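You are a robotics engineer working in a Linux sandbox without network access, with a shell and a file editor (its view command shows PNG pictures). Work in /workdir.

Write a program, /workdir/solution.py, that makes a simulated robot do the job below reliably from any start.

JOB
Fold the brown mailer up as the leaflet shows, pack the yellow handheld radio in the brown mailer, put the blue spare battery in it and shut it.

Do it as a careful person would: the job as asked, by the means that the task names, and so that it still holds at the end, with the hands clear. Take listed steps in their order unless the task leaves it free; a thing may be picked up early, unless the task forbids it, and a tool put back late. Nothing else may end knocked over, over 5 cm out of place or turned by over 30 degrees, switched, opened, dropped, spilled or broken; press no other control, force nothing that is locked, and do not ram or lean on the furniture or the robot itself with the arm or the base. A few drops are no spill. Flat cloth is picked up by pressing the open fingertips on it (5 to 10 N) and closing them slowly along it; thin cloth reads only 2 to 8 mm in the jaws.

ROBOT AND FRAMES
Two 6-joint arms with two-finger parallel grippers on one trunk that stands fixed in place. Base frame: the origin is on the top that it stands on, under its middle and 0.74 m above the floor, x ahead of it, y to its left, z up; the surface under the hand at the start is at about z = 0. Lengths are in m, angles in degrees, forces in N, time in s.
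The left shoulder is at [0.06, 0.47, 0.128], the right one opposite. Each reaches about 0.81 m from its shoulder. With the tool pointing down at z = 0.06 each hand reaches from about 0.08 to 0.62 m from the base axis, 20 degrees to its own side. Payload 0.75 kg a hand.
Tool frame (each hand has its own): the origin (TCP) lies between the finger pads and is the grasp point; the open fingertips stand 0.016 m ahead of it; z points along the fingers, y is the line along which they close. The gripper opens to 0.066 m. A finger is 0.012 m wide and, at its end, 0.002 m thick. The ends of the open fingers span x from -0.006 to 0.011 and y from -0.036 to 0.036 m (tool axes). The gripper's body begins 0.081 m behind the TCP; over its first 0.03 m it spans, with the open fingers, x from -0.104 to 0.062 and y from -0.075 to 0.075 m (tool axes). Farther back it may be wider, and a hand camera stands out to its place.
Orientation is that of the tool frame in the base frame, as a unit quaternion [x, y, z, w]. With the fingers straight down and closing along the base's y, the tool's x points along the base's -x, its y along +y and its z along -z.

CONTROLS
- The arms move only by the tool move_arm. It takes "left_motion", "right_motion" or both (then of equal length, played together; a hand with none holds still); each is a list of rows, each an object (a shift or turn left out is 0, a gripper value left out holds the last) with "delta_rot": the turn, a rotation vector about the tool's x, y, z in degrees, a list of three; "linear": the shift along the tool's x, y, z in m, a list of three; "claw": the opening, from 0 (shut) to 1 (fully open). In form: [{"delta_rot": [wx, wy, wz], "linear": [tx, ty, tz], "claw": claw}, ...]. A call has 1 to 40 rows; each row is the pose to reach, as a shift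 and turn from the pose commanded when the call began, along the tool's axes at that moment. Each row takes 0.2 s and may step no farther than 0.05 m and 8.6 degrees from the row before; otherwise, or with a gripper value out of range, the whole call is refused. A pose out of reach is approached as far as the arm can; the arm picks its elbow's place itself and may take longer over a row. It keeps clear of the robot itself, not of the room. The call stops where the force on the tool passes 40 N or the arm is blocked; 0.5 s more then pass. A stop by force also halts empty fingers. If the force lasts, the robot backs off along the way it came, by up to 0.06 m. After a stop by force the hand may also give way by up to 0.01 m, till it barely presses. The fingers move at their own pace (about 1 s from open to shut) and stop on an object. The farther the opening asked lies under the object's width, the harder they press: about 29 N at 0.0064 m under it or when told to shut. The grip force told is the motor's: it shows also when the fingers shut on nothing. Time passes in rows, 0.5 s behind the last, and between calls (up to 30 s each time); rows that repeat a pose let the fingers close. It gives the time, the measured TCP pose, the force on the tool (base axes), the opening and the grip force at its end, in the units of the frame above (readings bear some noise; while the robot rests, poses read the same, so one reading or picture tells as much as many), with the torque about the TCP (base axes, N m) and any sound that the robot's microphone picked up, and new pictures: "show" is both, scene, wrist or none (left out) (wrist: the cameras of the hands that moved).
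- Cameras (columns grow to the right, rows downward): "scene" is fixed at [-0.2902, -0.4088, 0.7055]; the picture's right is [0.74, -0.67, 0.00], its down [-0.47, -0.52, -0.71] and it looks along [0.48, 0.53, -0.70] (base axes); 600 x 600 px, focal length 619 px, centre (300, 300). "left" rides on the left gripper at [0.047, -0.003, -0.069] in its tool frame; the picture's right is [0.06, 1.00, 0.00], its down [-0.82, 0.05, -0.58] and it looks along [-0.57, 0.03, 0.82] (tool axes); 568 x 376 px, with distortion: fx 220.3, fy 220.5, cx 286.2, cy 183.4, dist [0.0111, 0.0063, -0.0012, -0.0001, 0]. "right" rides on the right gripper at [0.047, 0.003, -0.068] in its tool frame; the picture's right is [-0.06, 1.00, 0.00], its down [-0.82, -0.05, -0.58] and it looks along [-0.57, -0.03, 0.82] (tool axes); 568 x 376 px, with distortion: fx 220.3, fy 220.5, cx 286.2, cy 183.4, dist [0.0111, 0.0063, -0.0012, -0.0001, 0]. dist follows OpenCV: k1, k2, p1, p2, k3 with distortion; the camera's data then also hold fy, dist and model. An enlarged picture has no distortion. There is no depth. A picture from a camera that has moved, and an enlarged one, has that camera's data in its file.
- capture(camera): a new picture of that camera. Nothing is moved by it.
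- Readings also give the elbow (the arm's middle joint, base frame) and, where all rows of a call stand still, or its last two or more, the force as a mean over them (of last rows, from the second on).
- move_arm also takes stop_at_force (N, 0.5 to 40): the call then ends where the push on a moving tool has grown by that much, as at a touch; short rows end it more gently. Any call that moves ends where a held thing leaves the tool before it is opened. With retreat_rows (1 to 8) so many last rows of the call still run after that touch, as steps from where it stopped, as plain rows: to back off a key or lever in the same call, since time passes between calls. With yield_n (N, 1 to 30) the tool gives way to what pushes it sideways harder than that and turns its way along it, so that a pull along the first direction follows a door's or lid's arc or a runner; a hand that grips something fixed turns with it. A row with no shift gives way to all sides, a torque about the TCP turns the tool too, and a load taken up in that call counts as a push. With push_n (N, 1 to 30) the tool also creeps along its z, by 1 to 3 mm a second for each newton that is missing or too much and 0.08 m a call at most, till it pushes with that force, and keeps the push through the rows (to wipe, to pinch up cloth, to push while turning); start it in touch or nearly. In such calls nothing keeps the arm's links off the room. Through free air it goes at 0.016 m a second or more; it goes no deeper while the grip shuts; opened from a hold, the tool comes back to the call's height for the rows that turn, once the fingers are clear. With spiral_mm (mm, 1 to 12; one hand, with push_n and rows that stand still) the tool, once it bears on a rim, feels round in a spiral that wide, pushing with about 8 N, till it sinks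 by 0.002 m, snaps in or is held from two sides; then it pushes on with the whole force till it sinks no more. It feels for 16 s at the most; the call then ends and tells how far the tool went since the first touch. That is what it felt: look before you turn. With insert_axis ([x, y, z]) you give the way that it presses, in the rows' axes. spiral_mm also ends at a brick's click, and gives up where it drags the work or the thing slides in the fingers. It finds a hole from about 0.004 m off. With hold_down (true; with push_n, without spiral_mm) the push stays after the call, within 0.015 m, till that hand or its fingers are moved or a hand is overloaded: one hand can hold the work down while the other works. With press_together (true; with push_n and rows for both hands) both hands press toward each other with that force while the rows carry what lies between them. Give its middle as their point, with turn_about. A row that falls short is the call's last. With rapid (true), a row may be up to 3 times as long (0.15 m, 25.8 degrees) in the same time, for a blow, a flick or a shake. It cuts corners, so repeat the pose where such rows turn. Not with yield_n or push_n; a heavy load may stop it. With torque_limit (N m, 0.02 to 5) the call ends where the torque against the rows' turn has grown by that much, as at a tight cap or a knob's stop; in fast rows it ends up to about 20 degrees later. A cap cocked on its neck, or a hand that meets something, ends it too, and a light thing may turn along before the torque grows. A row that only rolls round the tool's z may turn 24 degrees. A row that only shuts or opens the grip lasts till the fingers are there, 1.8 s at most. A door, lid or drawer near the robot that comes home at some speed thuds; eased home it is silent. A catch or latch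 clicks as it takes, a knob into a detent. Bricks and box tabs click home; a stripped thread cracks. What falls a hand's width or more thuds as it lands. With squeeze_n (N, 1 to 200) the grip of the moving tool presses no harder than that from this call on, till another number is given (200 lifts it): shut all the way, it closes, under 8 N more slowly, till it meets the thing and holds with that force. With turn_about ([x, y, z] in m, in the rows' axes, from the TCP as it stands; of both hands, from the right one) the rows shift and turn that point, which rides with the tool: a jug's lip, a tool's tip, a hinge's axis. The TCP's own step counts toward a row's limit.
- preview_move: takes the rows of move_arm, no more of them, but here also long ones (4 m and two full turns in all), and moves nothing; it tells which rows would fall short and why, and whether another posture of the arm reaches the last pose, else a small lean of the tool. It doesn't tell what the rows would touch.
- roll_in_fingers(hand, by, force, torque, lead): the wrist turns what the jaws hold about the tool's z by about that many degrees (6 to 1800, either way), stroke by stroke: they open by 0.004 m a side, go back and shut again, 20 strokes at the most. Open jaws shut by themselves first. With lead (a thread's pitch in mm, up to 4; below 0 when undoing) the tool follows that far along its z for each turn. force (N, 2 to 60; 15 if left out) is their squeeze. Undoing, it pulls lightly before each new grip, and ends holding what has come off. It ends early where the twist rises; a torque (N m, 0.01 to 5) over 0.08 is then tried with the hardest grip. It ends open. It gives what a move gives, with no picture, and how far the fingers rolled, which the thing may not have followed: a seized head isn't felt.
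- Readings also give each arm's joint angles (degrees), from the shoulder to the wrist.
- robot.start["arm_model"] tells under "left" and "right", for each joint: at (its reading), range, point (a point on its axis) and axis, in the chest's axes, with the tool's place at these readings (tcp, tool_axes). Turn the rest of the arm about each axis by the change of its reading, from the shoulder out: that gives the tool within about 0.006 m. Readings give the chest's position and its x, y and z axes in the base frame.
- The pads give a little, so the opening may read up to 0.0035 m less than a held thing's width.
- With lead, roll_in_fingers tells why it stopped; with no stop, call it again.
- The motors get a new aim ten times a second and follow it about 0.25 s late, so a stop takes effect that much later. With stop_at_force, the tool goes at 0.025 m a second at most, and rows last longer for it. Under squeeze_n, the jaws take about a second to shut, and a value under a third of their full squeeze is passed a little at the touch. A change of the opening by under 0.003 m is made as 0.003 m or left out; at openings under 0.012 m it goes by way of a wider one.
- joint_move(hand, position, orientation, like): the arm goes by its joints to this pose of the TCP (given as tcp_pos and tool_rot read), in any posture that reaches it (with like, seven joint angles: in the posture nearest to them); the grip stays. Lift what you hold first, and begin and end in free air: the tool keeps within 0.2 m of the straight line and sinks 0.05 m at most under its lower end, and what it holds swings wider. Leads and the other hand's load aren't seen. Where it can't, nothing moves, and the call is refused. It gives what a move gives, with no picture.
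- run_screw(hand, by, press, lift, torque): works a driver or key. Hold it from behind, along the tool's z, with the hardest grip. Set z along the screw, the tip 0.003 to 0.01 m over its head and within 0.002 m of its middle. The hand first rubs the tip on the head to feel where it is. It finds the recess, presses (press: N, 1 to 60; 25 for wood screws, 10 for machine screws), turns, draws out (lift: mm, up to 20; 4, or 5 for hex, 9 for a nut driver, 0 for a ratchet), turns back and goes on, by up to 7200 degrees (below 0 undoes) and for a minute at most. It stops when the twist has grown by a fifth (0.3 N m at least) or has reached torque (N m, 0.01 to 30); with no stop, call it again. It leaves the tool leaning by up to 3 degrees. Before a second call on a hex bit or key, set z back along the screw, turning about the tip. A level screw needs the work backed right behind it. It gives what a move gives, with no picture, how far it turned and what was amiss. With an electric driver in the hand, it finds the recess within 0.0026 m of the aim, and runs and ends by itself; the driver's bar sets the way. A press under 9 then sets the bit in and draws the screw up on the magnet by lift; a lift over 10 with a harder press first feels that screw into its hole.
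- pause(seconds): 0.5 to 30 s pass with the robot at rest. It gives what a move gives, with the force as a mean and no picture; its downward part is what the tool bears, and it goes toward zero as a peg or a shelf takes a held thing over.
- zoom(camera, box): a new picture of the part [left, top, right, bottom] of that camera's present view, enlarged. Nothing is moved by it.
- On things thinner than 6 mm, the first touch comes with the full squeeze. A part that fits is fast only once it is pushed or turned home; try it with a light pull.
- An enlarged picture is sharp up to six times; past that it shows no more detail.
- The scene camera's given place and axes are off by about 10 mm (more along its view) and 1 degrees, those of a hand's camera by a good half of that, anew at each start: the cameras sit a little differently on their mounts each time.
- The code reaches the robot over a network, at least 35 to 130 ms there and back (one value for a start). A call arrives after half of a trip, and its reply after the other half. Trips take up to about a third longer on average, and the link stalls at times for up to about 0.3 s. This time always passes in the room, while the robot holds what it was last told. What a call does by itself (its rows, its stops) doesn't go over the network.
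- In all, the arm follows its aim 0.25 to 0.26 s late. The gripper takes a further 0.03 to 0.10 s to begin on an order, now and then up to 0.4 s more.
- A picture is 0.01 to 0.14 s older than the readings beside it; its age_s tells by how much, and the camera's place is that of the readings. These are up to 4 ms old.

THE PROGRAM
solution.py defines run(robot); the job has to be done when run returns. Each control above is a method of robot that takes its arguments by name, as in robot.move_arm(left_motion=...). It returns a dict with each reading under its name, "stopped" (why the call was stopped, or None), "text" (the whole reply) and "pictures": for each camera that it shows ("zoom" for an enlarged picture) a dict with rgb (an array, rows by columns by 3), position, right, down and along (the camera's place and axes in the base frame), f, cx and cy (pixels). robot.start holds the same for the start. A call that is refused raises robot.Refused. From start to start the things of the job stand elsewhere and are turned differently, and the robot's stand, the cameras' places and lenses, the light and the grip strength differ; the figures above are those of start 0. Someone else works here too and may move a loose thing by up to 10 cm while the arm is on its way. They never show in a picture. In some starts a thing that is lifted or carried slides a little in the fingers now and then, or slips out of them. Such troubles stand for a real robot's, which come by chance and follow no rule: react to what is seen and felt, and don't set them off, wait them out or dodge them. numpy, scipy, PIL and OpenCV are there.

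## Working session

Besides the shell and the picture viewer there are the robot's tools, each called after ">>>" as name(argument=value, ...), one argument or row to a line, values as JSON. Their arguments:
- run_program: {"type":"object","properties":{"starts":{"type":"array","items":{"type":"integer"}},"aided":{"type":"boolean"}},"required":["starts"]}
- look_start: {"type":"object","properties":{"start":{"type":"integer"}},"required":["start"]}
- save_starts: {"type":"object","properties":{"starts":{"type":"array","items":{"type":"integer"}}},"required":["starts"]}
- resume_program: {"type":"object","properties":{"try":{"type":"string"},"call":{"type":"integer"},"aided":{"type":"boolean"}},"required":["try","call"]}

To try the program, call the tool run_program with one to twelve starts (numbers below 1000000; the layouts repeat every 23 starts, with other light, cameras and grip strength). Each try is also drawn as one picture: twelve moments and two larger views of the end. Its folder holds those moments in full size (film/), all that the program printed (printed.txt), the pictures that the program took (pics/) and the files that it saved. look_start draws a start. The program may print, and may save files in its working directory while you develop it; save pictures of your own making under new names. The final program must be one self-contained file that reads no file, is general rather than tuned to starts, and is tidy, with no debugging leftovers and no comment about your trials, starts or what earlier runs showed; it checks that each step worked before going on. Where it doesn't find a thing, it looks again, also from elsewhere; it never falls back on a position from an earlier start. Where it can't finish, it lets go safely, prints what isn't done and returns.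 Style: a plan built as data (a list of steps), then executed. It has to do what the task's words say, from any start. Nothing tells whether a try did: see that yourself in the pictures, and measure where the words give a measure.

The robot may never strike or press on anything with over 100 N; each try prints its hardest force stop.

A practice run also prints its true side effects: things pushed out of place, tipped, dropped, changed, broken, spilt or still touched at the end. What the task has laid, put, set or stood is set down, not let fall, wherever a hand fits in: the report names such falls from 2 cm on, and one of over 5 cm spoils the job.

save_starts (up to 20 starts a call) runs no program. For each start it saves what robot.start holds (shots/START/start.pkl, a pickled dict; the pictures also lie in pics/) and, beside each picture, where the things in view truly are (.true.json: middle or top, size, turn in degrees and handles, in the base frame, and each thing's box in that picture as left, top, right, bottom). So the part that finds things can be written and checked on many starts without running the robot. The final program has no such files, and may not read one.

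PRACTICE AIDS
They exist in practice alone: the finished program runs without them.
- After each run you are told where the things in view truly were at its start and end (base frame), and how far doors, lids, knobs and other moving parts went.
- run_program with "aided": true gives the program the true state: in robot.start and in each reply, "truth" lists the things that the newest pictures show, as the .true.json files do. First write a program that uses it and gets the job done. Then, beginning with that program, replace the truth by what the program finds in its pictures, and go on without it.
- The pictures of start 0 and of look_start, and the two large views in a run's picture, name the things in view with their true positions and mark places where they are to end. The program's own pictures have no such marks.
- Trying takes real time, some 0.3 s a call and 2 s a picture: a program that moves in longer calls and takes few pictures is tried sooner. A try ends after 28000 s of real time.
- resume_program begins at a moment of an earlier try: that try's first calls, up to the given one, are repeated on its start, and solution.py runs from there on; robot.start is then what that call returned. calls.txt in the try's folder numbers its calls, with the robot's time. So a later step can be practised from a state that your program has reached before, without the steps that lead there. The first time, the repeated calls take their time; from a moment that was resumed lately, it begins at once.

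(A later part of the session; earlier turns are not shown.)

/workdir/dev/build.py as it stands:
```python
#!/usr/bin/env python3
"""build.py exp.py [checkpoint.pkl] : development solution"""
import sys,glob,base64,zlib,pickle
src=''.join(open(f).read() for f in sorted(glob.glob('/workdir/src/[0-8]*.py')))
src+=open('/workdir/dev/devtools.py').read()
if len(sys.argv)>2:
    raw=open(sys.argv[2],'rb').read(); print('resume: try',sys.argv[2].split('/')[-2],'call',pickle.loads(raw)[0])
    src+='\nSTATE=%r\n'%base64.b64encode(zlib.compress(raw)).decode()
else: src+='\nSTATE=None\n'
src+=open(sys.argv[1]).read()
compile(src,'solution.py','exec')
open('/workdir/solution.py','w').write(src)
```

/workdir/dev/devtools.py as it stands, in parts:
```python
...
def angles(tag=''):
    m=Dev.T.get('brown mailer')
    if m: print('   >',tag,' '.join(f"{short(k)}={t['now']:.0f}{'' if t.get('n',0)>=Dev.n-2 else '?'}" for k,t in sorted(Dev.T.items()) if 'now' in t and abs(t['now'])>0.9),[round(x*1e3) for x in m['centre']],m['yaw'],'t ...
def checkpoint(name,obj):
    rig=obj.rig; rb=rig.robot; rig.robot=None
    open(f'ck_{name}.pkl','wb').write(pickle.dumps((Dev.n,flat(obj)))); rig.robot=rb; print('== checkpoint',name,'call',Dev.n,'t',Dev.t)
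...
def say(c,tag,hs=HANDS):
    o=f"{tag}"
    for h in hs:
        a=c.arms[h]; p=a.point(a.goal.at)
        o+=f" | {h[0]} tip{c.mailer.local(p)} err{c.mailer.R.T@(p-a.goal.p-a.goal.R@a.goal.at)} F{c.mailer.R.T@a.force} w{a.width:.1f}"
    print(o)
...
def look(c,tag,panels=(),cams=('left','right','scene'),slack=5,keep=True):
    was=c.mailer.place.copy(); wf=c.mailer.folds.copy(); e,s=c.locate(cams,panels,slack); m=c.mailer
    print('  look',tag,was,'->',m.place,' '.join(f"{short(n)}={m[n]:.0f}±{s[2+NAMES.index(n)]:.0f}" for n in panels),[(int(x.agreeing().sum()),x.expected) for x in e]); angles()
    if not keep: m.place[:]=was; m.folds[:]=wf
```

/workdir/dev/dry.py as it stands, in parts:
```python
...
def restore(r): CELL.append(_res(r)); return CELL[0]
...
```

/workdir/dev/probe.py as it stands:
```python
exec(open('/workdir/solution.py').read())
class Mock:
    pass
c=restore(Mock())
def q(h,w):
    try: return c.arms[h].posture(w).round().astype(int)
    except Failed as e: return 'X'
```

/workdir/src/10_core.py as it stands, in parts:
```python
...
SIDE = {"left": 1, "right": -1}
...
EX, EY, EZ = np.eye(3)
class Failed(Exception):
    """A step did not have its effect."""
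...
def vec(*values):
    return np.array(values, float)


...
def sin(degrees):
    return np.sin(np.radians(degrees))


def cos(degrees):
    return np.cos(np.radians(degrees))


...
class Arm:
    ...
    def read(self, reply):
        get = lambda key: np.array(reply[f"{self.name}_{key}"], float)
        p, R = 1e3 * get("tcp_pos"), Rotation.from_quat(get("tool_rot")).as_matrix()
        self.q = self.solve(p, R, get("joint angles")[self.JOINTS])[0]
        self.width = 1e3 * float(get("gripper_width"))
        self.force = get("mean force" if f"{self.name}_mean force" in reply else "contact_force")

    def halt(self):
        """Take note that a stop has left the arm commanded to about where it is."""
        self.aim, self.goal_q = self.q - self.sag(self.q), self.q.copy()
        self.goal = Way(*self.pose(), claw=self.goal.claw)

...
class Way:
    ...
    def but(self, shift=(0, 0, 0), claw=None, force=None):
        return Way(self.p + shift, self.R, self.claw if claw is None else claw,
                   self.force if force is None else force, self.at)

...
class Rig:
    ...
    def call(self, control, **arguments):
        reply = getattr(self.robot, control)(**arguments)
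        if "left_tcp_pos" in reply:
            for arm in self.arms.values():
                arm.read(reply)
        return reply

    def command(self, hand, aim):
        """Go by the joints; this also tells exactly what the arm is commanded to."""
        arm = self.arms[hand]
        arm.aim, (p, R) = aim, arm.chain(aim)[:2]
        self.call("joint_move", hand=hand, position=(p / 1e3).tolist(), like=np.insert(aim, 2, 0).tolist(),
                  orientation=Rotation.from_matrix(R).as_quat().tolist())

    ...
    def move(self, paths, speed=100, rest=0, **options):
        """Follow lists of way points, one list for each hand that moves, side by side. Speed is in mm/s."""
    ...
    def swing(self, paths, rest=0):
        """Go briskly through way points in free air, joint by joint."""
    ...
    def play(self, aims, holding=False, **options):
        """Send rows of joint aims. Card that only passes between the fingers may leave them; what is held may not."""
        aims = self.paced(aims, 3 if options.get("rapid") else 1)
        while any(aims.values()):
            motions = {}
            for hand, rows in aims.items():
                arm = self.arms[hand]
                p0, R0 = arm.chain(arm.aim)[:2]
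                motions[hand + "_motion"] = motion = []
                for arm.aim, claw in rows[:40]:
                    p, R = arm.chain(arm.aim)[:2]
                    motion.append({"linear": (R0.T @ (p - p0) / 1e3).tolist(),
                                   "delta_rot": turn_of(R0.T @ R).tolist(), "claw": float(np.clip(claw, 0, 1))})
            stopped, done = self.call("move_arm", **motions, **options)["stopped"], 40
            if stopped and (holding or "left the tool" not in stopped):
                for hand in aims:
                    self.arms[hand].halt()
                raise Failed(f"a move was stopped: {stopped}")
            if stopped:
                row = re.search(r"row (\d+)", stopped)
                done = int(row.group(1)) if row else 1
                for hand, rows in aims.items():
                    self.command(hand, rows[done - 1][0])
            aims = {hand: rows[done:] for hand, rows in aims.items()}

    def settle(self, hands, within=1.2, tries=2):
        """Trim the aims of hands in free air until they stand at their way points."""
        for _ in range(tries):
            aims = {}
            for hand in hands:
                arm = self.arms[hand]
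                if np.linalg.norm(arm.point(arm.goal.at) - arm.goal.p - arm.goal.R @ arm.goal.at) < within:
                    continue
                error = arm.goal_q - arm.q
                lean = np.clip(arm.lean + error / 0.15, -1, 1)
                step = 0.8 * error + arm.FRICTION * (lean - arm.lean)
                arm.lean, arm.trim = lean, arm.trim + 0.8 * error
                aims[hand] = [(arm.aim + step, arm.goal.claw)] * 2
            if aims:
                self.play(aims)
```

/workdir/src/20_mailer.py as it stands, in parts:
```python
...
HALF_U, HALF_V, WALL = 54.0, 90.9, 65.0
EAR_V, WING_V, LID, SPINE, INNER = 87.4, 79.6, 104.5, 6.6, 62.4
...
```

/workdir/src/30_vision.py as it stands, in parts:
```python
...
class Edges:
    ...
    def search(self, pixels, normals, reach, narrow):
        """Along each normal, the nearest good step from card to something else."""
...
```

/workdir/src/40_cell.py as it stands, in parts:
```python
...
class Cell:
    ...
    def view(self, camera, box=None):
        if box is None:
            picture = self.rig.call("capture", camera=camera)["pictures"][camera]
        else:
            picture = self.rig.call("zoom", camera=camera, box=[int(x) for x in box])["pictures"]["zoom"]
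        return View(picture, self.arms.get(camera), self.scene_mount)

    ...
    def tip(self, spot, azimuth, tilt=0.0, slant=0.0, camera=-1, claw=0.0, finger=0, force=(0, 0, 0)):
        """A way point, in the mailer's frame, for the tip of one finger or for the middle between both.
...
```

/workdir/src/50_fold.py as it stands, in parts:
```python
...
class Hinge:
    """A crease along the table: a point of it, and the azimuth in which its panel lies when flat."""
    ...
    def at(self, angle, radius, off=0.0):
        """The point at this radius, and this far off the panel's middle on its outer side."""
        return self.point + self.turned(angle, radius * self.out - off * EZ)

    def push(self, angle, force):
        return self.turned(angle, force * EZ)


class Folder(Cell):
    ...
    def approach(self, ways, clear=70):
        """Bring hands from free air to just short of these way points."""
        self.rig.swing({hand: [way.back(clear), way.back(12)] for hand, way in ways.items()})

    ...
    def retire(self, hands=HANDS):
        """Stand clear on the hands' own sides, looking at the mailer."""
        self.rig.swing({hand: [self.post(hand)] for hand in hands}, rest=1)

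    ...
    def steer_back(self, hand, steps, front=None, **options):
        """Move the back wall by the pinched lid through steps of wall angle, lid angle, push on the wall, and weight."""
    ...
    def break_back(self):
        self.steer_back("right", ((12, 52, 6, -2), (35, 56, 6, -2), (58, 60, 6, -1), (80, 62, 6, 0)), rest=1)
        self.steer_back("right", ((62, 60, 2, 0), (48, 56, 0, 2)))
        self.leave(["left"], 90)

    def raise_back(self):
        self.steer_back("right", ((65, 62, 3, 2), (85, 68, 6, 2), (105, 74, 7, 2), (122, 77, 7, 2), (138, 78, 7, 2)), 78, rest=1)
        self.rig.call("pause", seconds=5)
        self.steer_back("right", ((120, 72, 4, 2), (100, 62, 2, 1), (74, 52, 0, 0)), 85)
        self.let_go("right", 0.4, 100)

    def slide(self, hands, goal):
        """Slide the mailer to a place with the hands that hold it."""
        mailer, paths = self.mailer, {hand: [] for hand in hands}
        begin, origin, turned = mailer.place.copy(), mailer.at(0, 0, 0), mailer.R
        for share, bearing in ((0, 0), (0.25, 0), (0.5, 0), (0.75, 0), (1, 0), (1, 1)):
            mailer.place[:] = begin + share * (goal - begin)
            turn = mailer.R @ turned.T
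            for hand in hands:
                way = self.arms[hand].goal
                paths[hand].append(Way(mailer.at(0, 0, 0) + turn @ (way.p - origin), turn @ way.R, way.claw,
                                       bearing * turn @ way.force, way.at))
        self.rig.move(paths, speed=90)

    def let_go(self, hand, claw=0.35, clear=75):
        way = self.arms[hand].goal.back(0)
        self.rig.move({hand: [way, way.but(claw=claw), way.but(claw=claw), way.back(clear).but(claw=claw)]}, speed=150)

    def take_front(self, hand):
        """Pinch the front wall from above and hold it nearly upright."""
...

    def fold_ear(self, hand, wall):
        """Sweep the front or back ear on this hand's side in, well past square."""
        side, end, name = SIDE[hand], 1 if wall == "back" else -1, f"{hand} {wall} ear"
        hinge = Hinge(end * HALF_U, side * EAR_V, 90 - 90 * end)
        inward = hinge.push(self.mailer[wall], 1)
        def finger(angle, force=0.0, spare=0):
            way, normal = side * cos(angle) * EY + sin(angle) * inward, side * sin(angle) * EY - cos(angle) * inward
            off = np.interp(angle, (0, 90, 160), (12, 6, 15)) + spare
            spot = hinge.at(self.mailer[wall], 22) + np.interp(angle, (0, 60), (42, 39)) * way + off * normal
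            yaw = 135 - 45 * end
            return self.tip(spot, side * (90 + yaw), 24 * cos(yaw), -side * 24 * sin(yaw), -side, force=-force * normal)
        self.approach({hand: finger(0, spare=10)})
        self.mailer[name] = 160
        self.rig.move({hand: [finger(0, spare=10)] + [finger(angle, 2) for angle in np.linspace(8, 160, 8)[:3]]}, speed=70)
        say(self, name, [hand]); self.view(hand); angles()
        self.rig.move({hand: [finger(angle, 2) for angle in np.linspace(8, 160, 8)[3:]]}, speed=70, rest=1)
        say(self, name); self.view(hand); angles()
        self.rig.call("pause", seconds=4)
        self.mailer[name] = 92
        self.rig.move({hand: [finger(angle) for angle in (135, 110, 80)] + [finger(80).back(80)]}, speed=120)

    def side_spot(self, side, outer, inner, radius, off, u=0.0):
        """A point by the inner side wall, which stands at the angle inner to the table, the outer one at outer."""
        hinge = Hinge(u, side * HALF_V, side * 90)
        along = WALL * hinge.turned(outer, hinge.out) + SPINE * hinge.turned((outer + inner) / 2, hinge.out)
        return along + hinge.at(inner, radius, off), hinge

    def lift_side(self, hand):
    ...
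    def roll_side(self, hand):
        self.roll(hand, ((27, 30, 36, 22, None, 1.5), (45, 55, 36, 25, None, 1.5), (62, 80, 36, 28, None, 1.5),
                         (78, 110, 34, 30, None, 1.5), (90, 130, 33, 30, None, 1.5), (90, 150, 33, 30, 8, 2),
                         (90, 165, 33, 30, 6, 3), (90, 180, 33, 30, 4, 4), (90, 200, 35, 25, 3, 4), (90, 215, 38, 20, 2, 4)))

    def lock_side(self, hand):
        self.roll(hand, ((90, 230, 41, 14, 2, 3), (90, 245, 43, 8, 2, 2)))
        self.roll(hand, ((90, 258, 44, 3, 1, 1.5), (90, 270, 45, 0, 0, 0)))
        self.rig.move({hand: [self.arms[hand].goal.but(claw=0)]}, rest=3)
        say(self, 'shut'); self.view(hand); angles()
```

View /workdir/tmp/a.png

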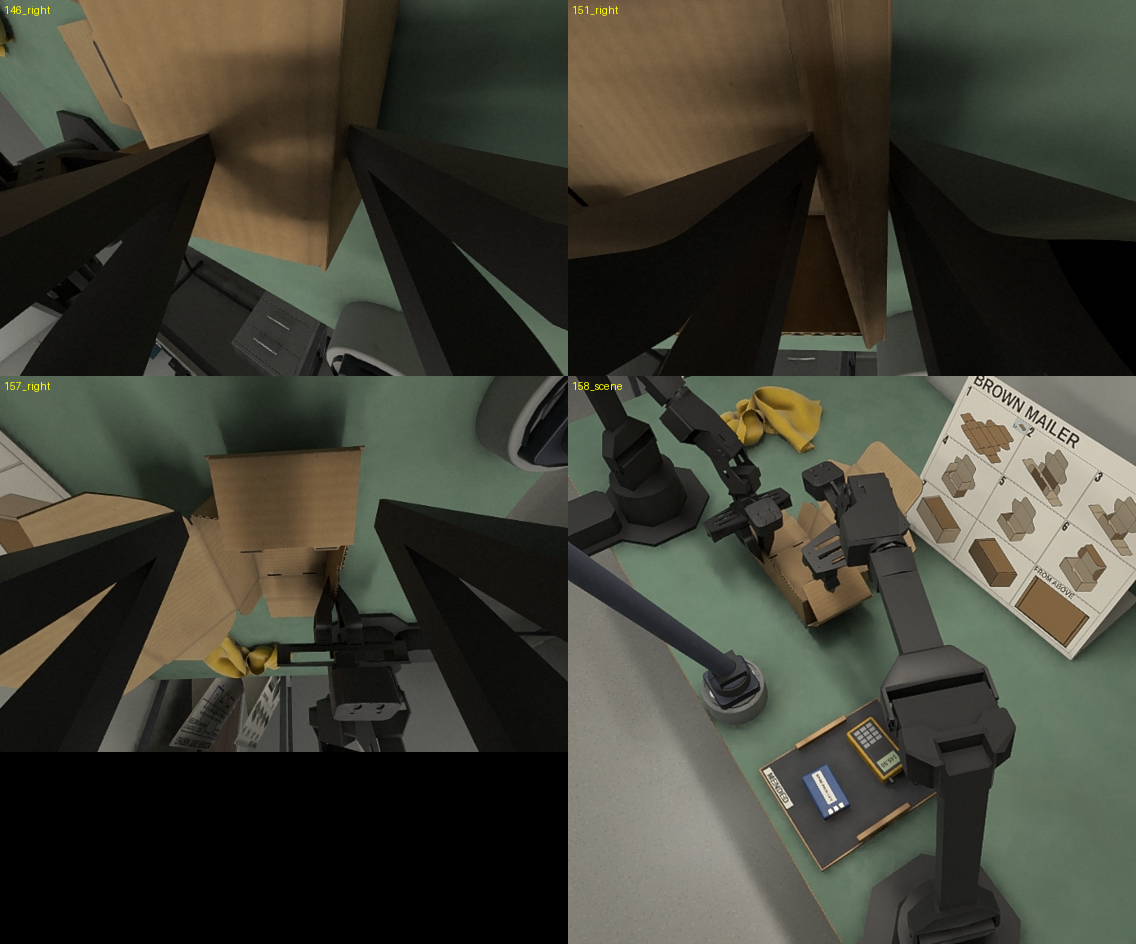

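View /workdir/tmp/leaf.png

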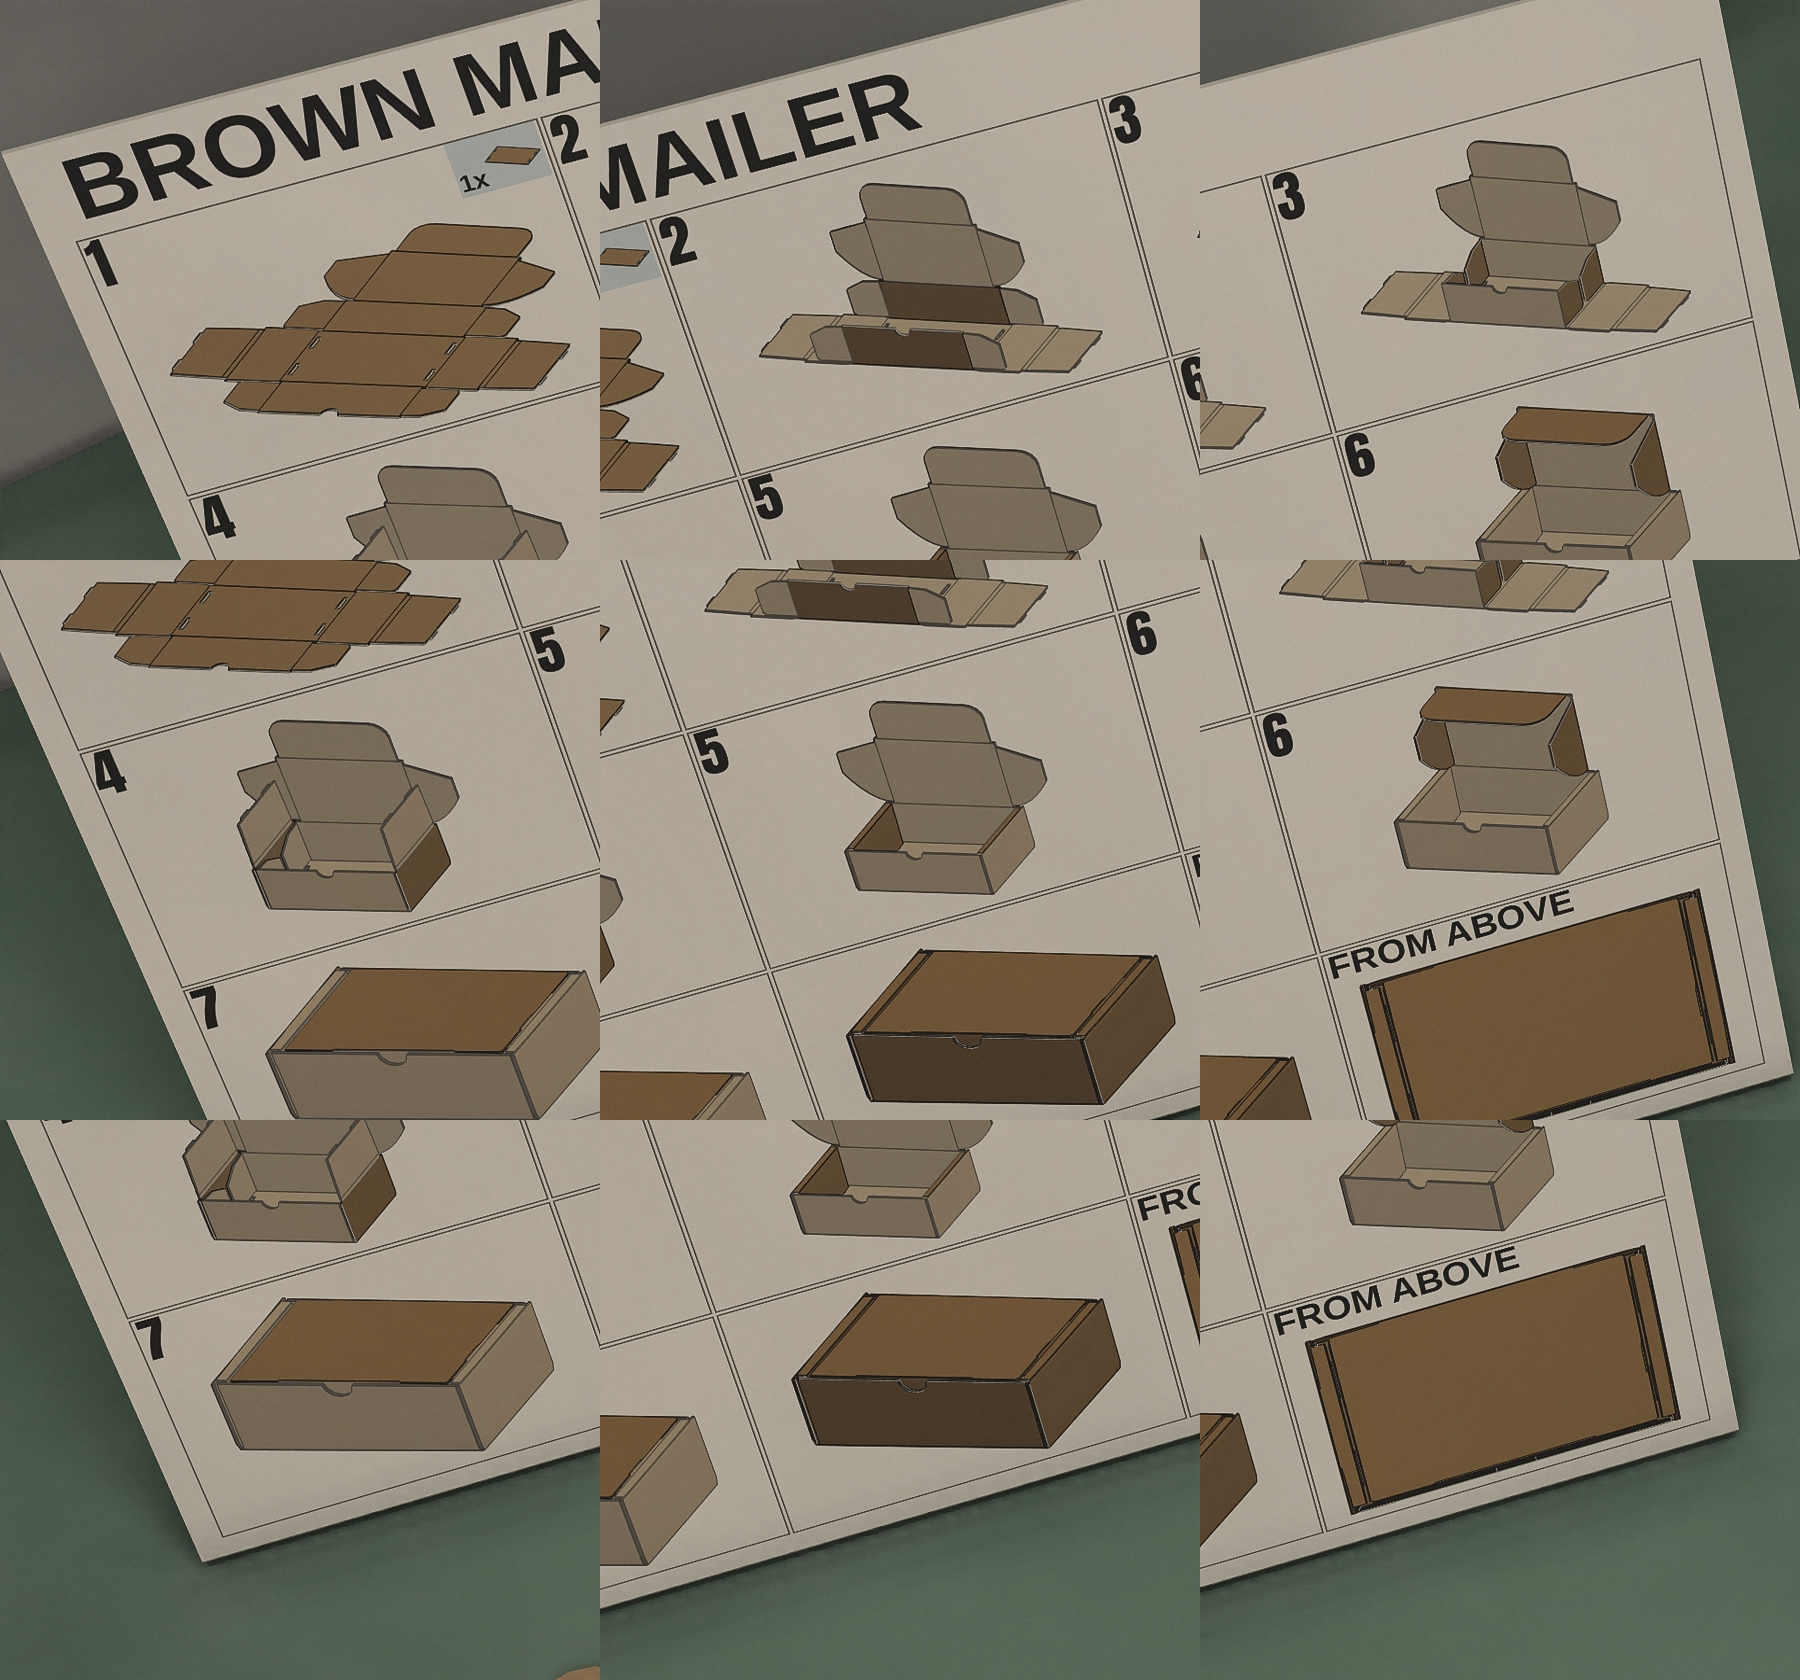

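```bash
cd /workdir && python3 - <<'E'
import re
p='src/10_core.py'; s=open(p).read()
old=s[s.index('            stopped, done = self.call("move_arm"'):s.index('    def settle')]
new='''            reply, done = self.call("move_arm", **motions, **options), 40
            stopped = reply["stopped"]
            if stopped and (holding or "left the tool" not in stopped):
                for hand in aims:
                    self.arms[hand].halt()
                raise Failed(f"a move was stopped: {stopped}")
            if stopped:
                row = re.search(r"row (\\d+)", stopped)
                done = int(row.group(1)) if row else 1
            for hand, rows in aims.items():
                if stopped or f"{hand} hand out of reach" in reply["text"]:
                    self.command(hand, rows[:done][-1][0])
            aims = {hand: rows[done:] for hand, rows in aims.items()}

'''
s=s.replace(old,new); open(p,'w').write(s)
p='src/50_fold.py'; s=open(p).read()
old=s[s.index('    def raise_back'):s.index('    def slide')]
new='''    def raise_back(self):
        self.steer_back("right", ((65, 60, 3, 2), (85, 60, 6, 2), (105, 58, 7, 2), (122, 52, 7, 2), (138, 44, 7, 2)), 78, rest=1)
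        self.rig.call("pause", seconds=5)
        self.steer_back("right", ((120, 44, 4, 2), (100, 44, 2, 1), (76, 42, 0, 0)), 85)
        self.let_go("right", 0.4, 100)
        self.mailer["back"], self.mailer["lid"] = 71, -45

'''
s=s.replace(old,new)
old=s[s.index('    def fold_ear'):s.index('    def side_spot')]
new='''    def fold_ear(self, hand, wall, yaw=0, lean=25):
        """Sweep the front or back ear on this hand's side in, well past square."""
        side, end, name = SIDE[hand], 1 if wall == "back" else -1, f"{hand} {wall} ear"
        hinge = Hinge(end * HALF_U, side * EAR_V, 90 - 90 * end)
        inward = hinge.push(self.mailer[wall], 1)
        def finger(angle, force=0.0, spare=0):
            way, normal = side * cos(angle) * EY + sin(angle) * inward, side * sin(angle) * EY - cos(angle) * inward
            off = np.interp(angle, (0, 90, 160), (14, 6, 8))
            spot = hinge.at(self.mailer[wall], 17) + 38 * way + (off + spare) * normal
            return self.tip(spot, side * (90 + yaw), lean * cos(yaw), -side * lean * sin(yaw), -side, force=-force * normal)
        self.approach({hand: finger(0, spare=10)})
        self.mailer[name] = 150
        angles_ = np.linspace(8, 155, 8)
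        self.rig.move({hand: [finger(0, spare=10)] + [finger(angle, 2) for angle in angles_[:3]]}, speed=70)
        say(self, name, [hand]); self.view(hand); angles()
        self.rig.move({hand: [finger(angle, 2) for angle in angles_[3:]]}, speed=70, rest=1)
        say(self, name); self.view(hand); angles()
        self.rig.call("pause", seconds=4)
        self.mailer[name] = 90
        self.rig.move({hand: [finger(angle) for angle in (135, 110, 75)] + [finger(75).back(80)]}, speed=120)

    def pinch_ear(self, hand, back, claw=0.0, force=(0, 0, 0)):
        """The fingers on both faces of the back ear on this hand's side, with the back wall at this angle."""
        side = SIDE[hand]
        hinge = Hinge(HALF_U, side * EAR_V, 0)
        return self.tip(hinge.at(back, 24, -32), side * 90, 0, side * (back - 75), -side, claw, 0, force)

    def hold_upright(self, hand):
        """Take the back ear and press it down, which stands the back wall up and holds the mailer."""
        back = self.mailer["back"]
        way = self.pinch_ear(hand, back, 0.5)
        self.rig.swing({hand: [way.back(90), way.back(45)]})
        self.rig.move({hand: [way, way.but(claw=0), way.but(claw=0)]}, rest=1)
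        say(self, 'ear', [hand]); self.view(hand); angles()
        self.mailer["back"] = 90
        self.rig.move({hand: [self.pinch_ear(hand, 80, force=(0, 0, -3)), self.pinch_ear(hand, 92, force=(0, 0, -10))]}, speed=50, rest=1)
        say(self, 'upright', [hand]); self.view(hand); angles()

'''
s=s.replace(old,new); open(p,'w').write(s)
E
cat > dev/e14.py <<'E'
def run(robot):
    c=restore(robot)
    c.break_back(); c.take_front('left'); c.raise_back(); c.rig.swing({'right':[c.tip((130,-220,170),0,10,-25)]})
    c.slide(['left'],vec(215,138,0)); look(c,'back',['front','back','lid','tuck'],('right','scene'),3); checkpoint('back',c)
    c.fold_ear('right','back',20); c.fold_ear('right','front',0)
    c.let_go('left'); c.retire(); look(c,'ears',['front','back','lid']); c.take_front('right'); checkpoint('ear2',c)
    c.slide(['right'],vec(225,135,-15))
    c.fold_ear('left','back',40); c.fold_ear('left','front',0); checkpoint('ear4',c)
    c.hold_upright('left'); c.let_go('right'); checkpoint('up',c)
    c.lift_side('right'); c.roll_side('right'); checkpoint('roll',c); c.lock_side('right')
E
python3 dev/build.py dev/e14.py runs/029_start14/ck_lid.pkl && python3 dev/dry.py -v
```

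```text
resume: try 029_start14 call 72
  3s steer_back break_back 11 {l.rail/lid: 3, r.finger/tuck: -1, r.finger/lid: -1, r.finger/Rwing: -1, r.mount/tuck: 6, r.cam/Rwing: 7} r[ 61  29  79  50  42 -23]
  4s steer_back break_back 4 {r.mount/tuck: 6, r.cam/Rwing: 7, r.finger/lid: -1, r.finger/Rwing: -1, r.finger/tuck: -1} r[ 55  33  77  59  47 -31]
  6s leave break_back 4 {r.mount/tuck: 6, r.cam/Rwing: 7, r.finger/lid: -1, r.finger/Rwing: -1, r.finger/tuck: -1} l[ 73 -14 131 -18  55 -28]
  7s take_front 4 {r.mount/tuck: 6, r.cam/Rwing: 7, r.finger/lid: -1, r.finger/Rwing: -1, r.finger/tuck: -1} l[ 66 -37 151   8  47 -50]
  9s take_front 9 {r.mount/tuck: 6, r.cam/Rwing: 7, r.finger/lid: -1, r.finger/Rwing: -1, r.finger/tuck: -1} l[ 65 -22 153  16  33 -58]
  12s steer_back raise_back 11 {r.mount/tuck: -1, r.finger/lid: -1, r.finger/Rwing: -1, r.finger/tuck: -1, r.cam/Rwing: 3} r[ 62  34  84  75  45 -35] l[ 76 -27 157  -3  26 -35]
  19s steer_back raise_back 7 {r.mount/tuck: 6, r.finger/lid: -1, r.finger/Rwing: -1, r.finger/tuck: -1, r.cam/Rwing: 7} r[ 54  36  77  71  54 -33] l[ 67 -23 154  13  31 -54]
  22s let_go 9 {r.mount/tuck: 6, r.cam/Rwing: 7, r.finger/lid: -1, r.finger/Rwing: -1, r.finger/tuck: -1} r[ 45  25  84  69  63 -34]
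  23s run 4 {} r[ 58   0 102  22  56 -15]
  25s slide run 6 {l.finger/Lfe: 2} l[ 70 -11 144   2  27 -28]
  27s approach fold_ear 9 {r.finger/Rbe: -1} r[  57   28   92   24   40 -111]
  29s fold_ear run 7 {} r[  63   25   95   21   38 -104]
  31s fold_ear run 8 {r.cam/Rwing: 7, r.finger/Rbe: 0} r[ 66  35  77  17  45 -97]
  37s fold_ear run 7 {} r[  63   15   94   18   48 -100]
  39s approach fold_ear 5 {} r[  78   17  107   13   30 -103]
  41s fold_ear run 7 {} r[  72   22  102   17   32 -112]
  43s fold_ear run 8 {r.finger/Rfe: 0} r[  74   31   85   14   39 -106]
  49s fold_ear run 7 {r.finger/Rfe: 1} r[  69   13  100   15   44 -111]
  51s let_go 8 {} l[ 69 -26 140   0  45 -27]
  54s retire run 8 {} l[ 43 -28 126   5  73 -52] r[ 68  16  77   8  75 -16]
  55s take_front 3 {} r[79 25 81  2 52 -4]
  57s take_front 9 {} r[78 33 79  5 48 -6]
  59s slide run 6 {r.finger/Rfe: 1} r[81 36 74 -3 51 15]
  62s approach fold_ear 10 {l.finger/Lbe: 1} l[  26   10  122   29   48 -156]
  64s fold_ear run 7 {} l[  30    3  130   30   46 -154]
  66s fold_ear run 8 {hands: 14, l.cam/Lwing: 7, l.finger/Lbe: 0} l[  41    6  126   30   42 -143]
  72s fold_ear run 7 {} l[  27   -9  126   24   60 -147]Traceback (most recent call last):
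  File "/workdir/dev/dry.py", line 74, in <module>
    run(Mock()); print('time',round(Dev.t))
    ~~~^^^^^^^^
  File "<string>", line 1014, in run
  File "<string>", line 878, in fold_ear
  File "<string>", line 700, in approach
  File "<string>", line 250, in swing
  File "<string>", line 160, in posture
Failed: the left hand cannot reach [191. 312.  95.]
```

```bash
cd /workdir && cat > tmp/p.py <<'E'
exec(open('/workdir/dev/probe.py').read())
print(c.arms['left'].limits)
m=c.mailer
def ear(hand,wall,yaw,lean,wa):
    side, end = SIDE[hand], 1 if wall == "back" else -1
    hinge = Hinge(end * HALF_U, side * EAR_V, 90 - 90 * end); inward = hinge.push(wa, 1)
    Q=[]
    for angle,b in ((0,70),(0,0),(45,0),(90,0),(155,0),(75,80)):
        way, normal = side * cos(angle) * EY + sin(angle) * inward, side * sin(angle) * EY - cos(angle) * inward
        spot = hinge.at(wa, 17) + 38 * way + np.interp(angle, (0, 90, 160), (20, 6, 8)) * normal
        r=q(hand,c.tip(spot, side * (90 + yaw), lean * cos(yaw), -side * lean * sin(yaw), -side).back(b))
        if isinstance(r,str): return 'X'
        Q.append(r)
    Q=np.array(Q); return f"e{Q[:,2].max()} w{Q[:,4].min()} r{Q[:,5].min()}..{Q[:,5].max()}"
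for place in ((215,138,0),(240,130,0),(225,135,-15),(240,135,-25),(230,130,15)):
    m.place[:]=place; print(place)
    for wall,wa in (('front',87),('back',70)):
        for lean in (15,25):
            print('  ',wall,lean,' | '.join(f"{yaw}: {ear('left',wall,yaw,lean,wa)}" for yaw in (0,30,60,150,180)))
E
python3 tmp/p.py
```

```text
[[-175.  175.]
 [-104.   70.]
 [   2.  178.]
 [-175.  175.]
 [-105.  126.]
 [-175.  175.]]
(215, 138, 0)
   front 15 0: e154 w33 r-141..-127 | 30: e154 w33 r-112..-98 | 60: e154 w33 r-82..-68 | 150: e154 w33 r10..24 | 180: e154 w33 r39..53
   front 25 0: e160 w24 r-166..-146 | 30: e160 w25 r-138..-119 | 60: e160 w25 r-108..-89 | 150: e160 w24 r-12..8 | 180: e160 w25 r14..34
   back 15 0: e139 w38 r-164..-144 | 30: e139 w38 r-134..-115 | 60: e138 w38 r-104..-85 | 150: e139 w38 r-13..7 | 180: e139 w38 r16..36
   back 25 0: X | 30: e143 w32 r-158..-137 | 60: e143 w32 r-128..-107 | 150: e144 w31 r-33..-12 | 180: e143 w32 r-6..15
(240, 130, 0)
   front 15 0: e150 w33 r-146..-134 | 30: e150 w34 r-117..-105 | 60: e150 w34 r-87..-75 | 150: e150 w33 r5..17 | 180: e150 w33 r34..46
   front 25 0: e157 w26 r-170..-153 | 30: e156 w27 r-143..-126 | 60: e156 w27 r-113..-96 | 150: e157 w26 r-17..0 | 180: e157 w26 r9..27
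   back 15 0: e134 w40 r-164..-146 | 30: e134 w40 r-135..-117 | 60: e134 w40 r-105..-87 | 150: e134 w40 r-13..5 | 180: e134 w40 r16..34
   back 25 0: X | 30: e138 w34 r-157..-138 | 60: e138 w34 r-127..-109 | 150: e139 w33 r-32..-13 | 180: e138 w33 r-5..14
(225, 135, -15)
   front 15 0: e149 w39 r-170..-157 | 30: e149 w39 r-141..-128 | 60: e149 w39 r-111..-98 | 150: e149 w39 r-19..-6 | 180: e149 w39 r10..23
   front 25 0: X | 30: e152 w36 r-164..-151 | 60: e152 w36 r-134..-121 | 150: e153 w35 r-39..-26 | 180: e153 w35 r-12..1
   back 15 0: X | 30: e128 w44 r-149..-134 | 60: e128 w44 r-119..-104 | 150: e128 w44 r-27..-12 | 180: e128 w44 r2..17
   back 25 0: X | 30: e131 w42 r-166..-153 | 60: e131 w42 r-136..-123 | 150: e132 w41 r-42..-28 | 180: e132 w41 r-14..-1
(240, 135, -25)
   front 15 0: X | 30: e142 w43 r-156..-143 | 60: e142 w44 r-126..-113 | 150: e142 w43 r-34..-21 | 180: e142 w43 r-5..8
   front 25 0: X | 30: e144 w43 r-176..-163 | 60: e143 w43 r-146..-133 | 150: e144 w42 r-52..-39 | 180: e144 w43 r-24..-11
   back 15 0: X | 30: e120 w49 r-157..-145 | 60: e120 w50 r-127..-115 | 150: e120 w49 r-35..-23 | 180: e120 w49 r-6..6
   back 25 0: X | 30: e122 w49 r-171..-162 | 60: e122 w49 r-141..-131 | 150: e122 w48 r-47..-37 | 180: e122 w49 r-19..-10
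(230, 130, 15)
   front 15 0: e150 w30 r-112..-92 | 30: e150 w30 r-83..-63 | 60: e150 w30 r-53..-33 | 150: e150 w30 r39..59 | 180: e150 w30 r68..88
   front 25 0: e158 w18 r-127..-92 | 30: e158 w18 r-101..-66 | 60: e158 w18 r-71..-37 | 150: e158 w18 r27..62 | 180: e158 w18 r52..87
   back 15 0: e143 w33 r-144..-123 | 30: e143 w33 r-115..-94 | 60: e143 w33 r-85..-64 | 150: e143 w33 r7..28 | 180: e143 w33 r36..57
   back 25 0: e150 w24 r-169..-139 | 30: e149 w25 r-141..-112 | 60: e149 w25 r-112..-82 | 150: e150 w24 r-16..15 | 180: e150 w24 r11..41
```

```bash
cd /workdir && sed -i "s/c.fold_ear('left','front',0)/c.fold_ear('left','front',25,20)/" dev/e14.py && python3 dev/build.py dev/e14.py runs/029_start14/ck_lid.pkl && python3 dev/dry.py -v | tail -n 32
```

```text
resume: try 029_start14 call 72
  39s approach fold_ear 5 {} r[  78   17  107   13   30 -103]
  41s fold_ear run 7 {} r[  72   22  102   17   32 -112]
  43s fold_ear run 8 {r.finger/Rfe: 0} r[  74   31   85   14   39 -106]
  49s fold_ear run 7 {r.finger/Rfe: 1} r[  69   13  100   15   44 -111]
  51s let_go 8 {} l[ 69 -26 140   0  45 -27]
  54s retire run 8 {} l[ 43 -28 126   5  73 -52] r[ 68  16  77   8  75 -16]
  55s take_front 3 {} r[79 25 81  2 52 -4]
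  57s take_front 9 {} r[78 33 79  5 48 -6]
  59s slide run 6 {r.finger/Rfe: 1} r[81 36 74 -3 51 15]
  62s approach fold_ear 10 {l.finger/Lbe: 1} l[  26   10  122   29   48 -156]
  64s fold_ear run 7 {} l[  30    3  130   30   46 -154]
  66s fold_ear run 8 {hands: 14, l.cam/Lwing: 7, l.finger/Lbe: 0} l[  41    6  126   30   42 -143]
  72s fold_ear run 7 {} l[  27   -9  126   24   60 -147]
  73s approach fold_ear 4 {} l[  41  -18  151   23   42 -152]
  75s fold_ear run 7 {} l[  38   -8  143   25   40 -157]
  77s fold_ear run 8 {l.finger/Lfe: -1} l[  51   -2  137   23   36 -143]
  83s fold_ear run 7 {l.finger/Lfe: 1} l[  35  -17  134   18   58 -150]
  85s hold_upright run 4 {} l[  49    4  111   -2   67 -149]
  87s hold_upright run 9 {l.finger/Lbe: -1} l[  50    8  116   -1   58 -150]
  89s hold_upright run 5 {l.finger/Lbe: -1, l.finger/Lfe: 2} l[  60   -1  132  -23   36 -124]
  91s let_go 8 {l.finger/Lbe: -1, l.finger/Lfe: 2} r[82 27 75 -3 58 15]
  94s approach crack 10 {l.finger/Lbe: -1, l.finger/Lfe: 2} r[ 73  15 109   4  44 -85]
  95s crack lift_side 5 {l.finger/Lbe: -1, l.finger/Lfe: 2} r[ 73  18 108   4  43 -85] l[  60   -1  132  -23   36 -124]
  97s crack lift_side 5 {l.finger/Lbe: -1, l.finger/Lfe: 2} r[ 73  15 104   4  50 -85]
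  99s lift_side run 9 {l.finger/Lbe: -1, l.finger/Lfe: 2} r[ 73  29  64   4  76 -85]
  101s lift_side run 5 {l.finger/Lbe: -1, l.finger/Lfe: 2} r[ 73   7 100   4  61 -85]
  103s roll roll_side 9 {l.finger/Lbe: -1, l.finger/Lfe: 2} r[ 73   4 125   4  29 -86]
  109s roll roll_side 24 {l.finger/Lbe: -1, l.finger/Lfe: 2} r[ 73  30  82   4  48 -85]
  110s roll lock_side 2 {l.finger/Lbe: -1, l.finger/Lfe: 2} r[ 73  37  69   4  65 -85]
  111s roll lock_side 2 {l.finger/Lbe: -1, l.finger/Lfe: 2, r.finger/Router: 0, r.finger/Rinner: 0, r.finger/Rspine: 2} r[ 73  43  61   4  76 -85]
  112s lock_side run 4 {l.finger/Lbe: -1, l.finger/Lfe: 2, r.finger/Rfe: 0, r.finger/Router: 2, r.finger/Rbe: 0, r.finger/Rinner: 2, r.finger/Rspine: 2} r[ 73  43  61   4  76 -85]
time 112
```

>>> resume_program(
  try="029_start14",
  call=72,
  aided=true,
)

```text
start 14: the program ran to its end; ended at 254 s after 77 calls; force stops 0; side effects: parcel left back ear is still touched; parcel right front ear is still touched; picture: runs/031_start14/film.png
truly, at the start (base frame, m): brown mailer middle [0.156, 0.147, 0.002], turned -92.0 degrees; yellow handheld radio middle [0.136, -0.223, 0.021], turned -86.0 degrees; brown mailer inside top [0.16, 0.147, 0.003], turned -92.0 degrees; blue spare battery middle [0.035, -0.221, 0.019], turned -93.0 degrees; brown mailer lid middle [0.327, 0.141, 0.002], turned to -0.0 degrees (shut 90.0, open 0.0); brown mailer back wall middle [0.242, 0.144, 0.002], turned to -0.0 degrees (shut 90.0, open 0.0); brown mailer left lid wing middle [0.331, 0.244, 0.002], turned to 0.0 degrees (shut 90.0, open 0.0); brown mailer left back ear middle [0.245, 0.255, 0.002], turned to 0.0 degrees (shut 90.0, open 0.0); brown mailer tuck flap middle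 [0.408, 0.138, 0.002], turned to -0.0 degrees (shut 90.0, open 0.0); brown mailer right lid wing middle [0.323, 0.037, 0.002], turned to 0.0 degrees (shut 90.0, open 0.0); brown mailer right back ear middle [0.237, 0.033, 0.002], turned to 0.0 degrees (shut 90.0, open 0.0); brown mailer left outer wall middle [0.161, 0.271, 0.002], turned to -0.0 degrees (shut 90.0, open 0.0); brown mailer left wall top middle [0.162, 0.307, 0.002], turned to 0.0 degrees (shut 90.0, open 0.0); brown mailer right inner wall middle [0.148, -0.047, 0.002], turned to 0.0 degrees (shut 90.0, open 0.0); mailer leaflet middle [0.565, -0.026, 0.133], turned -82.0 degrees; brown mailer right outer wall middle [0.151, 0.024, 0.002], turned to -0.0 degrees (shut 90.0, open 0.0)
truly, at the end (base frame, m): brown mailer middle [0.229, 0.139, 0.002], turned -104.0 degrees; yellow handheld radio middle [0.136, -0.223, 0.021], turned -86.0 degrees; brown mailer inside top [0.232, 0.138, 0.003], turned -104.0 degrees; blue spare battery middle [0.035, -0.221, 0.019], turned -93.0 degrees; brown mailer left back ear middle [0.279, 0.217, 0.033], turned to 88.9 degrees (shut 90.0, open 0.0); brown mailer right front ear middle [0.175, 0.063, 0.035], turned to 91.9 degrees (shut 90.0, open 0.0); brown mailer left front ear middle [0.217, 0.233, 0.035], turned to 88.0 degrees (shut 90.0, open 0.0); brown mailer right back ear middle [0.246, 0.021, 0.033], turned to 21.1 degrees (shut 90.0, open 0.0); brown mailer left outer wall middle [0.258, 0.259, 0.002], turned to 0.8 degrees (shut 90.0, open 0.0); brown mailer right outer wall middle [0.199, 0.019, 0.002], turned to 0.0 degrees (shut 90.0, open 0.0); brown mailer left wall top middle [0.267, 0.293, 0.002], turned to 0.0 degrees (shut 90.0, open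 0.0); brown mailer right wall top middle [0.19, -0.016, 0.002], turned to 3.9 degrees (shut 90.0, open 0.0); brown mailer back wall middle [0.281, 0.126, 0.034], turned to 89.6 degrees (shut 90.0, open 0.0); brown mailer left lid wing middle [0.347, 0.216, 0.098], turned to 0.1 degrees (shut 90.0, open 0.0); brown mailer front wall middle [0.173, 0.153, 0.034], turned to 83.5 degrees (shut 90.0, open 0.0); brown mailer right lid wing middle [0.298, 0.015, 0.097], turned to -1.3 degrees (shut 90.0, open 0.0)
truly, parts that move: brown mailer lid turns from 90 (shut) to 0 (open) degrees: -0 at the start, -95.5 to 48.3 on the way, -53.2 at the end; brown mailer back wall turns from 90 (shut) to 0 (open) degrees: -0 at the start, -0 to 138.6 on the way, 89.6 at the end; brown mailer left lid wing turns from 90 (shut) to 0 (open) degrees: 0 at the start, 0 to 0.2 on the way, 0.1 at the end; brown mailer left back ear turns from 90 (shut) to 0 (open) degrees: 0 at the start, -5.6 to 148.5 on the way, 88.9 at the end; brown mailer tuck flap turns from 90 (shut) to 0 (open) degrees: -0 at the start, -0 to 1.2 on the way, 1.1 at the end; brown mailer right lid wing turns from 90 (shut) to 0 (open) degrees: 0 at the start, -1.4 to 4.1 on the way, -1.3 at the end; brown mailer right back ear turns from 90 (shut) to 0 (open) degrees: 0 at the start, -5.6 to 42.2 on the way, 21.1 at the end; brown mailer left outer wall turns from 90 (shut) to 0 (open) degrees: -0 at the start, -0 to 2.6 on the way, 0.8 at the end
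 137, 2] -104.0 tilt 0
left front ear | l tip[-29.9 118.9  19.9] err[ 2.1 -0.3  0.2] F[-2.6  3.5  0. ] w0.0
   >  back=66 front=86 Lbe=86 Lfe=48 lid=-53? Rbe=21 Rfe=98 Rinner=1 Rwing=-1? Rtop=1 tuck=1? [232, 137, 2] -105.0 tilt 0
left front ear | l tip[-29.   59.1  19.5] err[ 2.8  2.8 -0.2] F[6.  2.1 0.2] w0.0 | r tip[-55.4 -48.6  34.8] err[0.2 1.4 2.6] F[ 0.1 -4.3 13.4] w2.0
   >  back=66 front=84 Lbe=86 Lfe=151 lid=-53? Rbe=21 Rfe=98 Rinner=1 Rwing=-1? Rtop=1 tuck=1? [230, 138, 2] -104.0 tilt 0
== checkpoint ear4 call 125 t 219.2
ear | l tip[31.9 88.5 33.7] err[ 0.5  1.1 -0.8] F[0.6 0.2 2.3] w2.0
   >  back=67 front=85 Lbe=90 Lfe=88 lid=-53 Rbe=21 Rfe=98 Rinner=1? Rwing=-1? Rtop=1 tuck=1? [230, 138, 2] -104.0 tilt 0
upright | l tip[22.4 88.8 22.7] err[ 1.3  1.4 -1.6] F[ 5.  -3.   6.3] w2.0
   >  back=88 front=85 Lbe=89 Lfe=88 lid=-53? Rbe=21 Rfe=98 Rinner=1? Rwing=-1? Rtop=1 tuck=1? [230, 138, 2] -104.0 tilt 0
== checkpoint up call 131 t 228.3
edge | l tip[20.8 89.4 22.4] err[-0.4  2.  -1.9] F[3.  0.1 5.5] w2.0 | r tip[   0.7 -223.3    1.8] err[0.7 2.6 1.1] F[ 0.  -8.3 -0.5] w65.9
lifted | r tip[   1.2 -216.9   36.2] err[ 1.2  4.1 -1.5] F[-0.2 -1.5 -4.4] w65.9
   >  back=89 front=84 Lbe=89 Lfe=88 Louter=1 lid=-53? Rbe=21 Rfe=98 Rinner=11 Rwing=-1? Router=3 Rtop=12 tuck=1? [230, 139, 3] -104.0 tilt 1
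up | l tip[20.3 88.8 21.9] err[-0.9  1.4 -2.4] F[ 2.5 -0.8  5.9] w2.0 | r tip[   2.9 -122.6  124.4] err[ 2.9 -0.9 -3.4] F[ 0.3 -8.  -1.8] w65.5
   >  back=89 front=84 Lbe=89 Lfe=88 lid=-53 Rbe=21 Rfe=98 Rinner=11 Rwing=-1 Router=3 Rtop=12 tuck=1? [229, 139, 2] -104.0 tilt 0
roll 215 | r tip[  3.2 -56.1  43.1] err[ 3.2 -3.6 -6.7] F[ 0.5 -6.4 -0.5] w44.1
   >  back=90 front=84 Lbe=89 Lfe=88 lid=-53 Rbe=21 Rfe=98 Rinner=-2 Rwing=-1 Rtop=4 tuck=1? [229, 139, 2] -104.0 tilt 0
== checkpoint roll call 143 t 249.4
roll 245 | r tip[  3.8 -65.5  30.7] err[ 3.8 -1.5  0.6] F[-0.6 -7.8 -0.1] w29.6
   >  back=90 front=84 Lbe=89 Lfe=88 lid=-53? Rbe=21 Rfe=98 Rinner=-2? Rwing=-1 Rtop=4 tuck=1? [229, 139, 2] -104.0 tilt 0
roll 270 | r tip[  3.3 -80.6  25.5] err[3.3 1.2 4. ] F[ 1.4 -7.7 -0.2] w10.1
   >  back=90 front=84 Lbe=89 Lfe=88 lid=-53? Rbe=21 Rfe=98 Rinner=-2? Rwing=-1 Rtop=4 tuck=1? [229, 139, 2] -104.0 tilt 0
shut | l tip[19.5 88.7 21.7] err[-1.7  1.3 -2.6] F[ 2.1 -0.1  4.3] w2.0 | r tip[  3.5 -80.1  25.7] err[3.5 1.7 4.2] F[ 0.1 -5.5  0.5] w0.0
   >  back=90 front=84 Lbe=89 Lfe=88 lid=-53? Rbe=21 Rfe=92 Rinner=-2? Rwing=-1 Rtop=4 tuck=1? [229, 139, 2] -104.0 tilt 0
```

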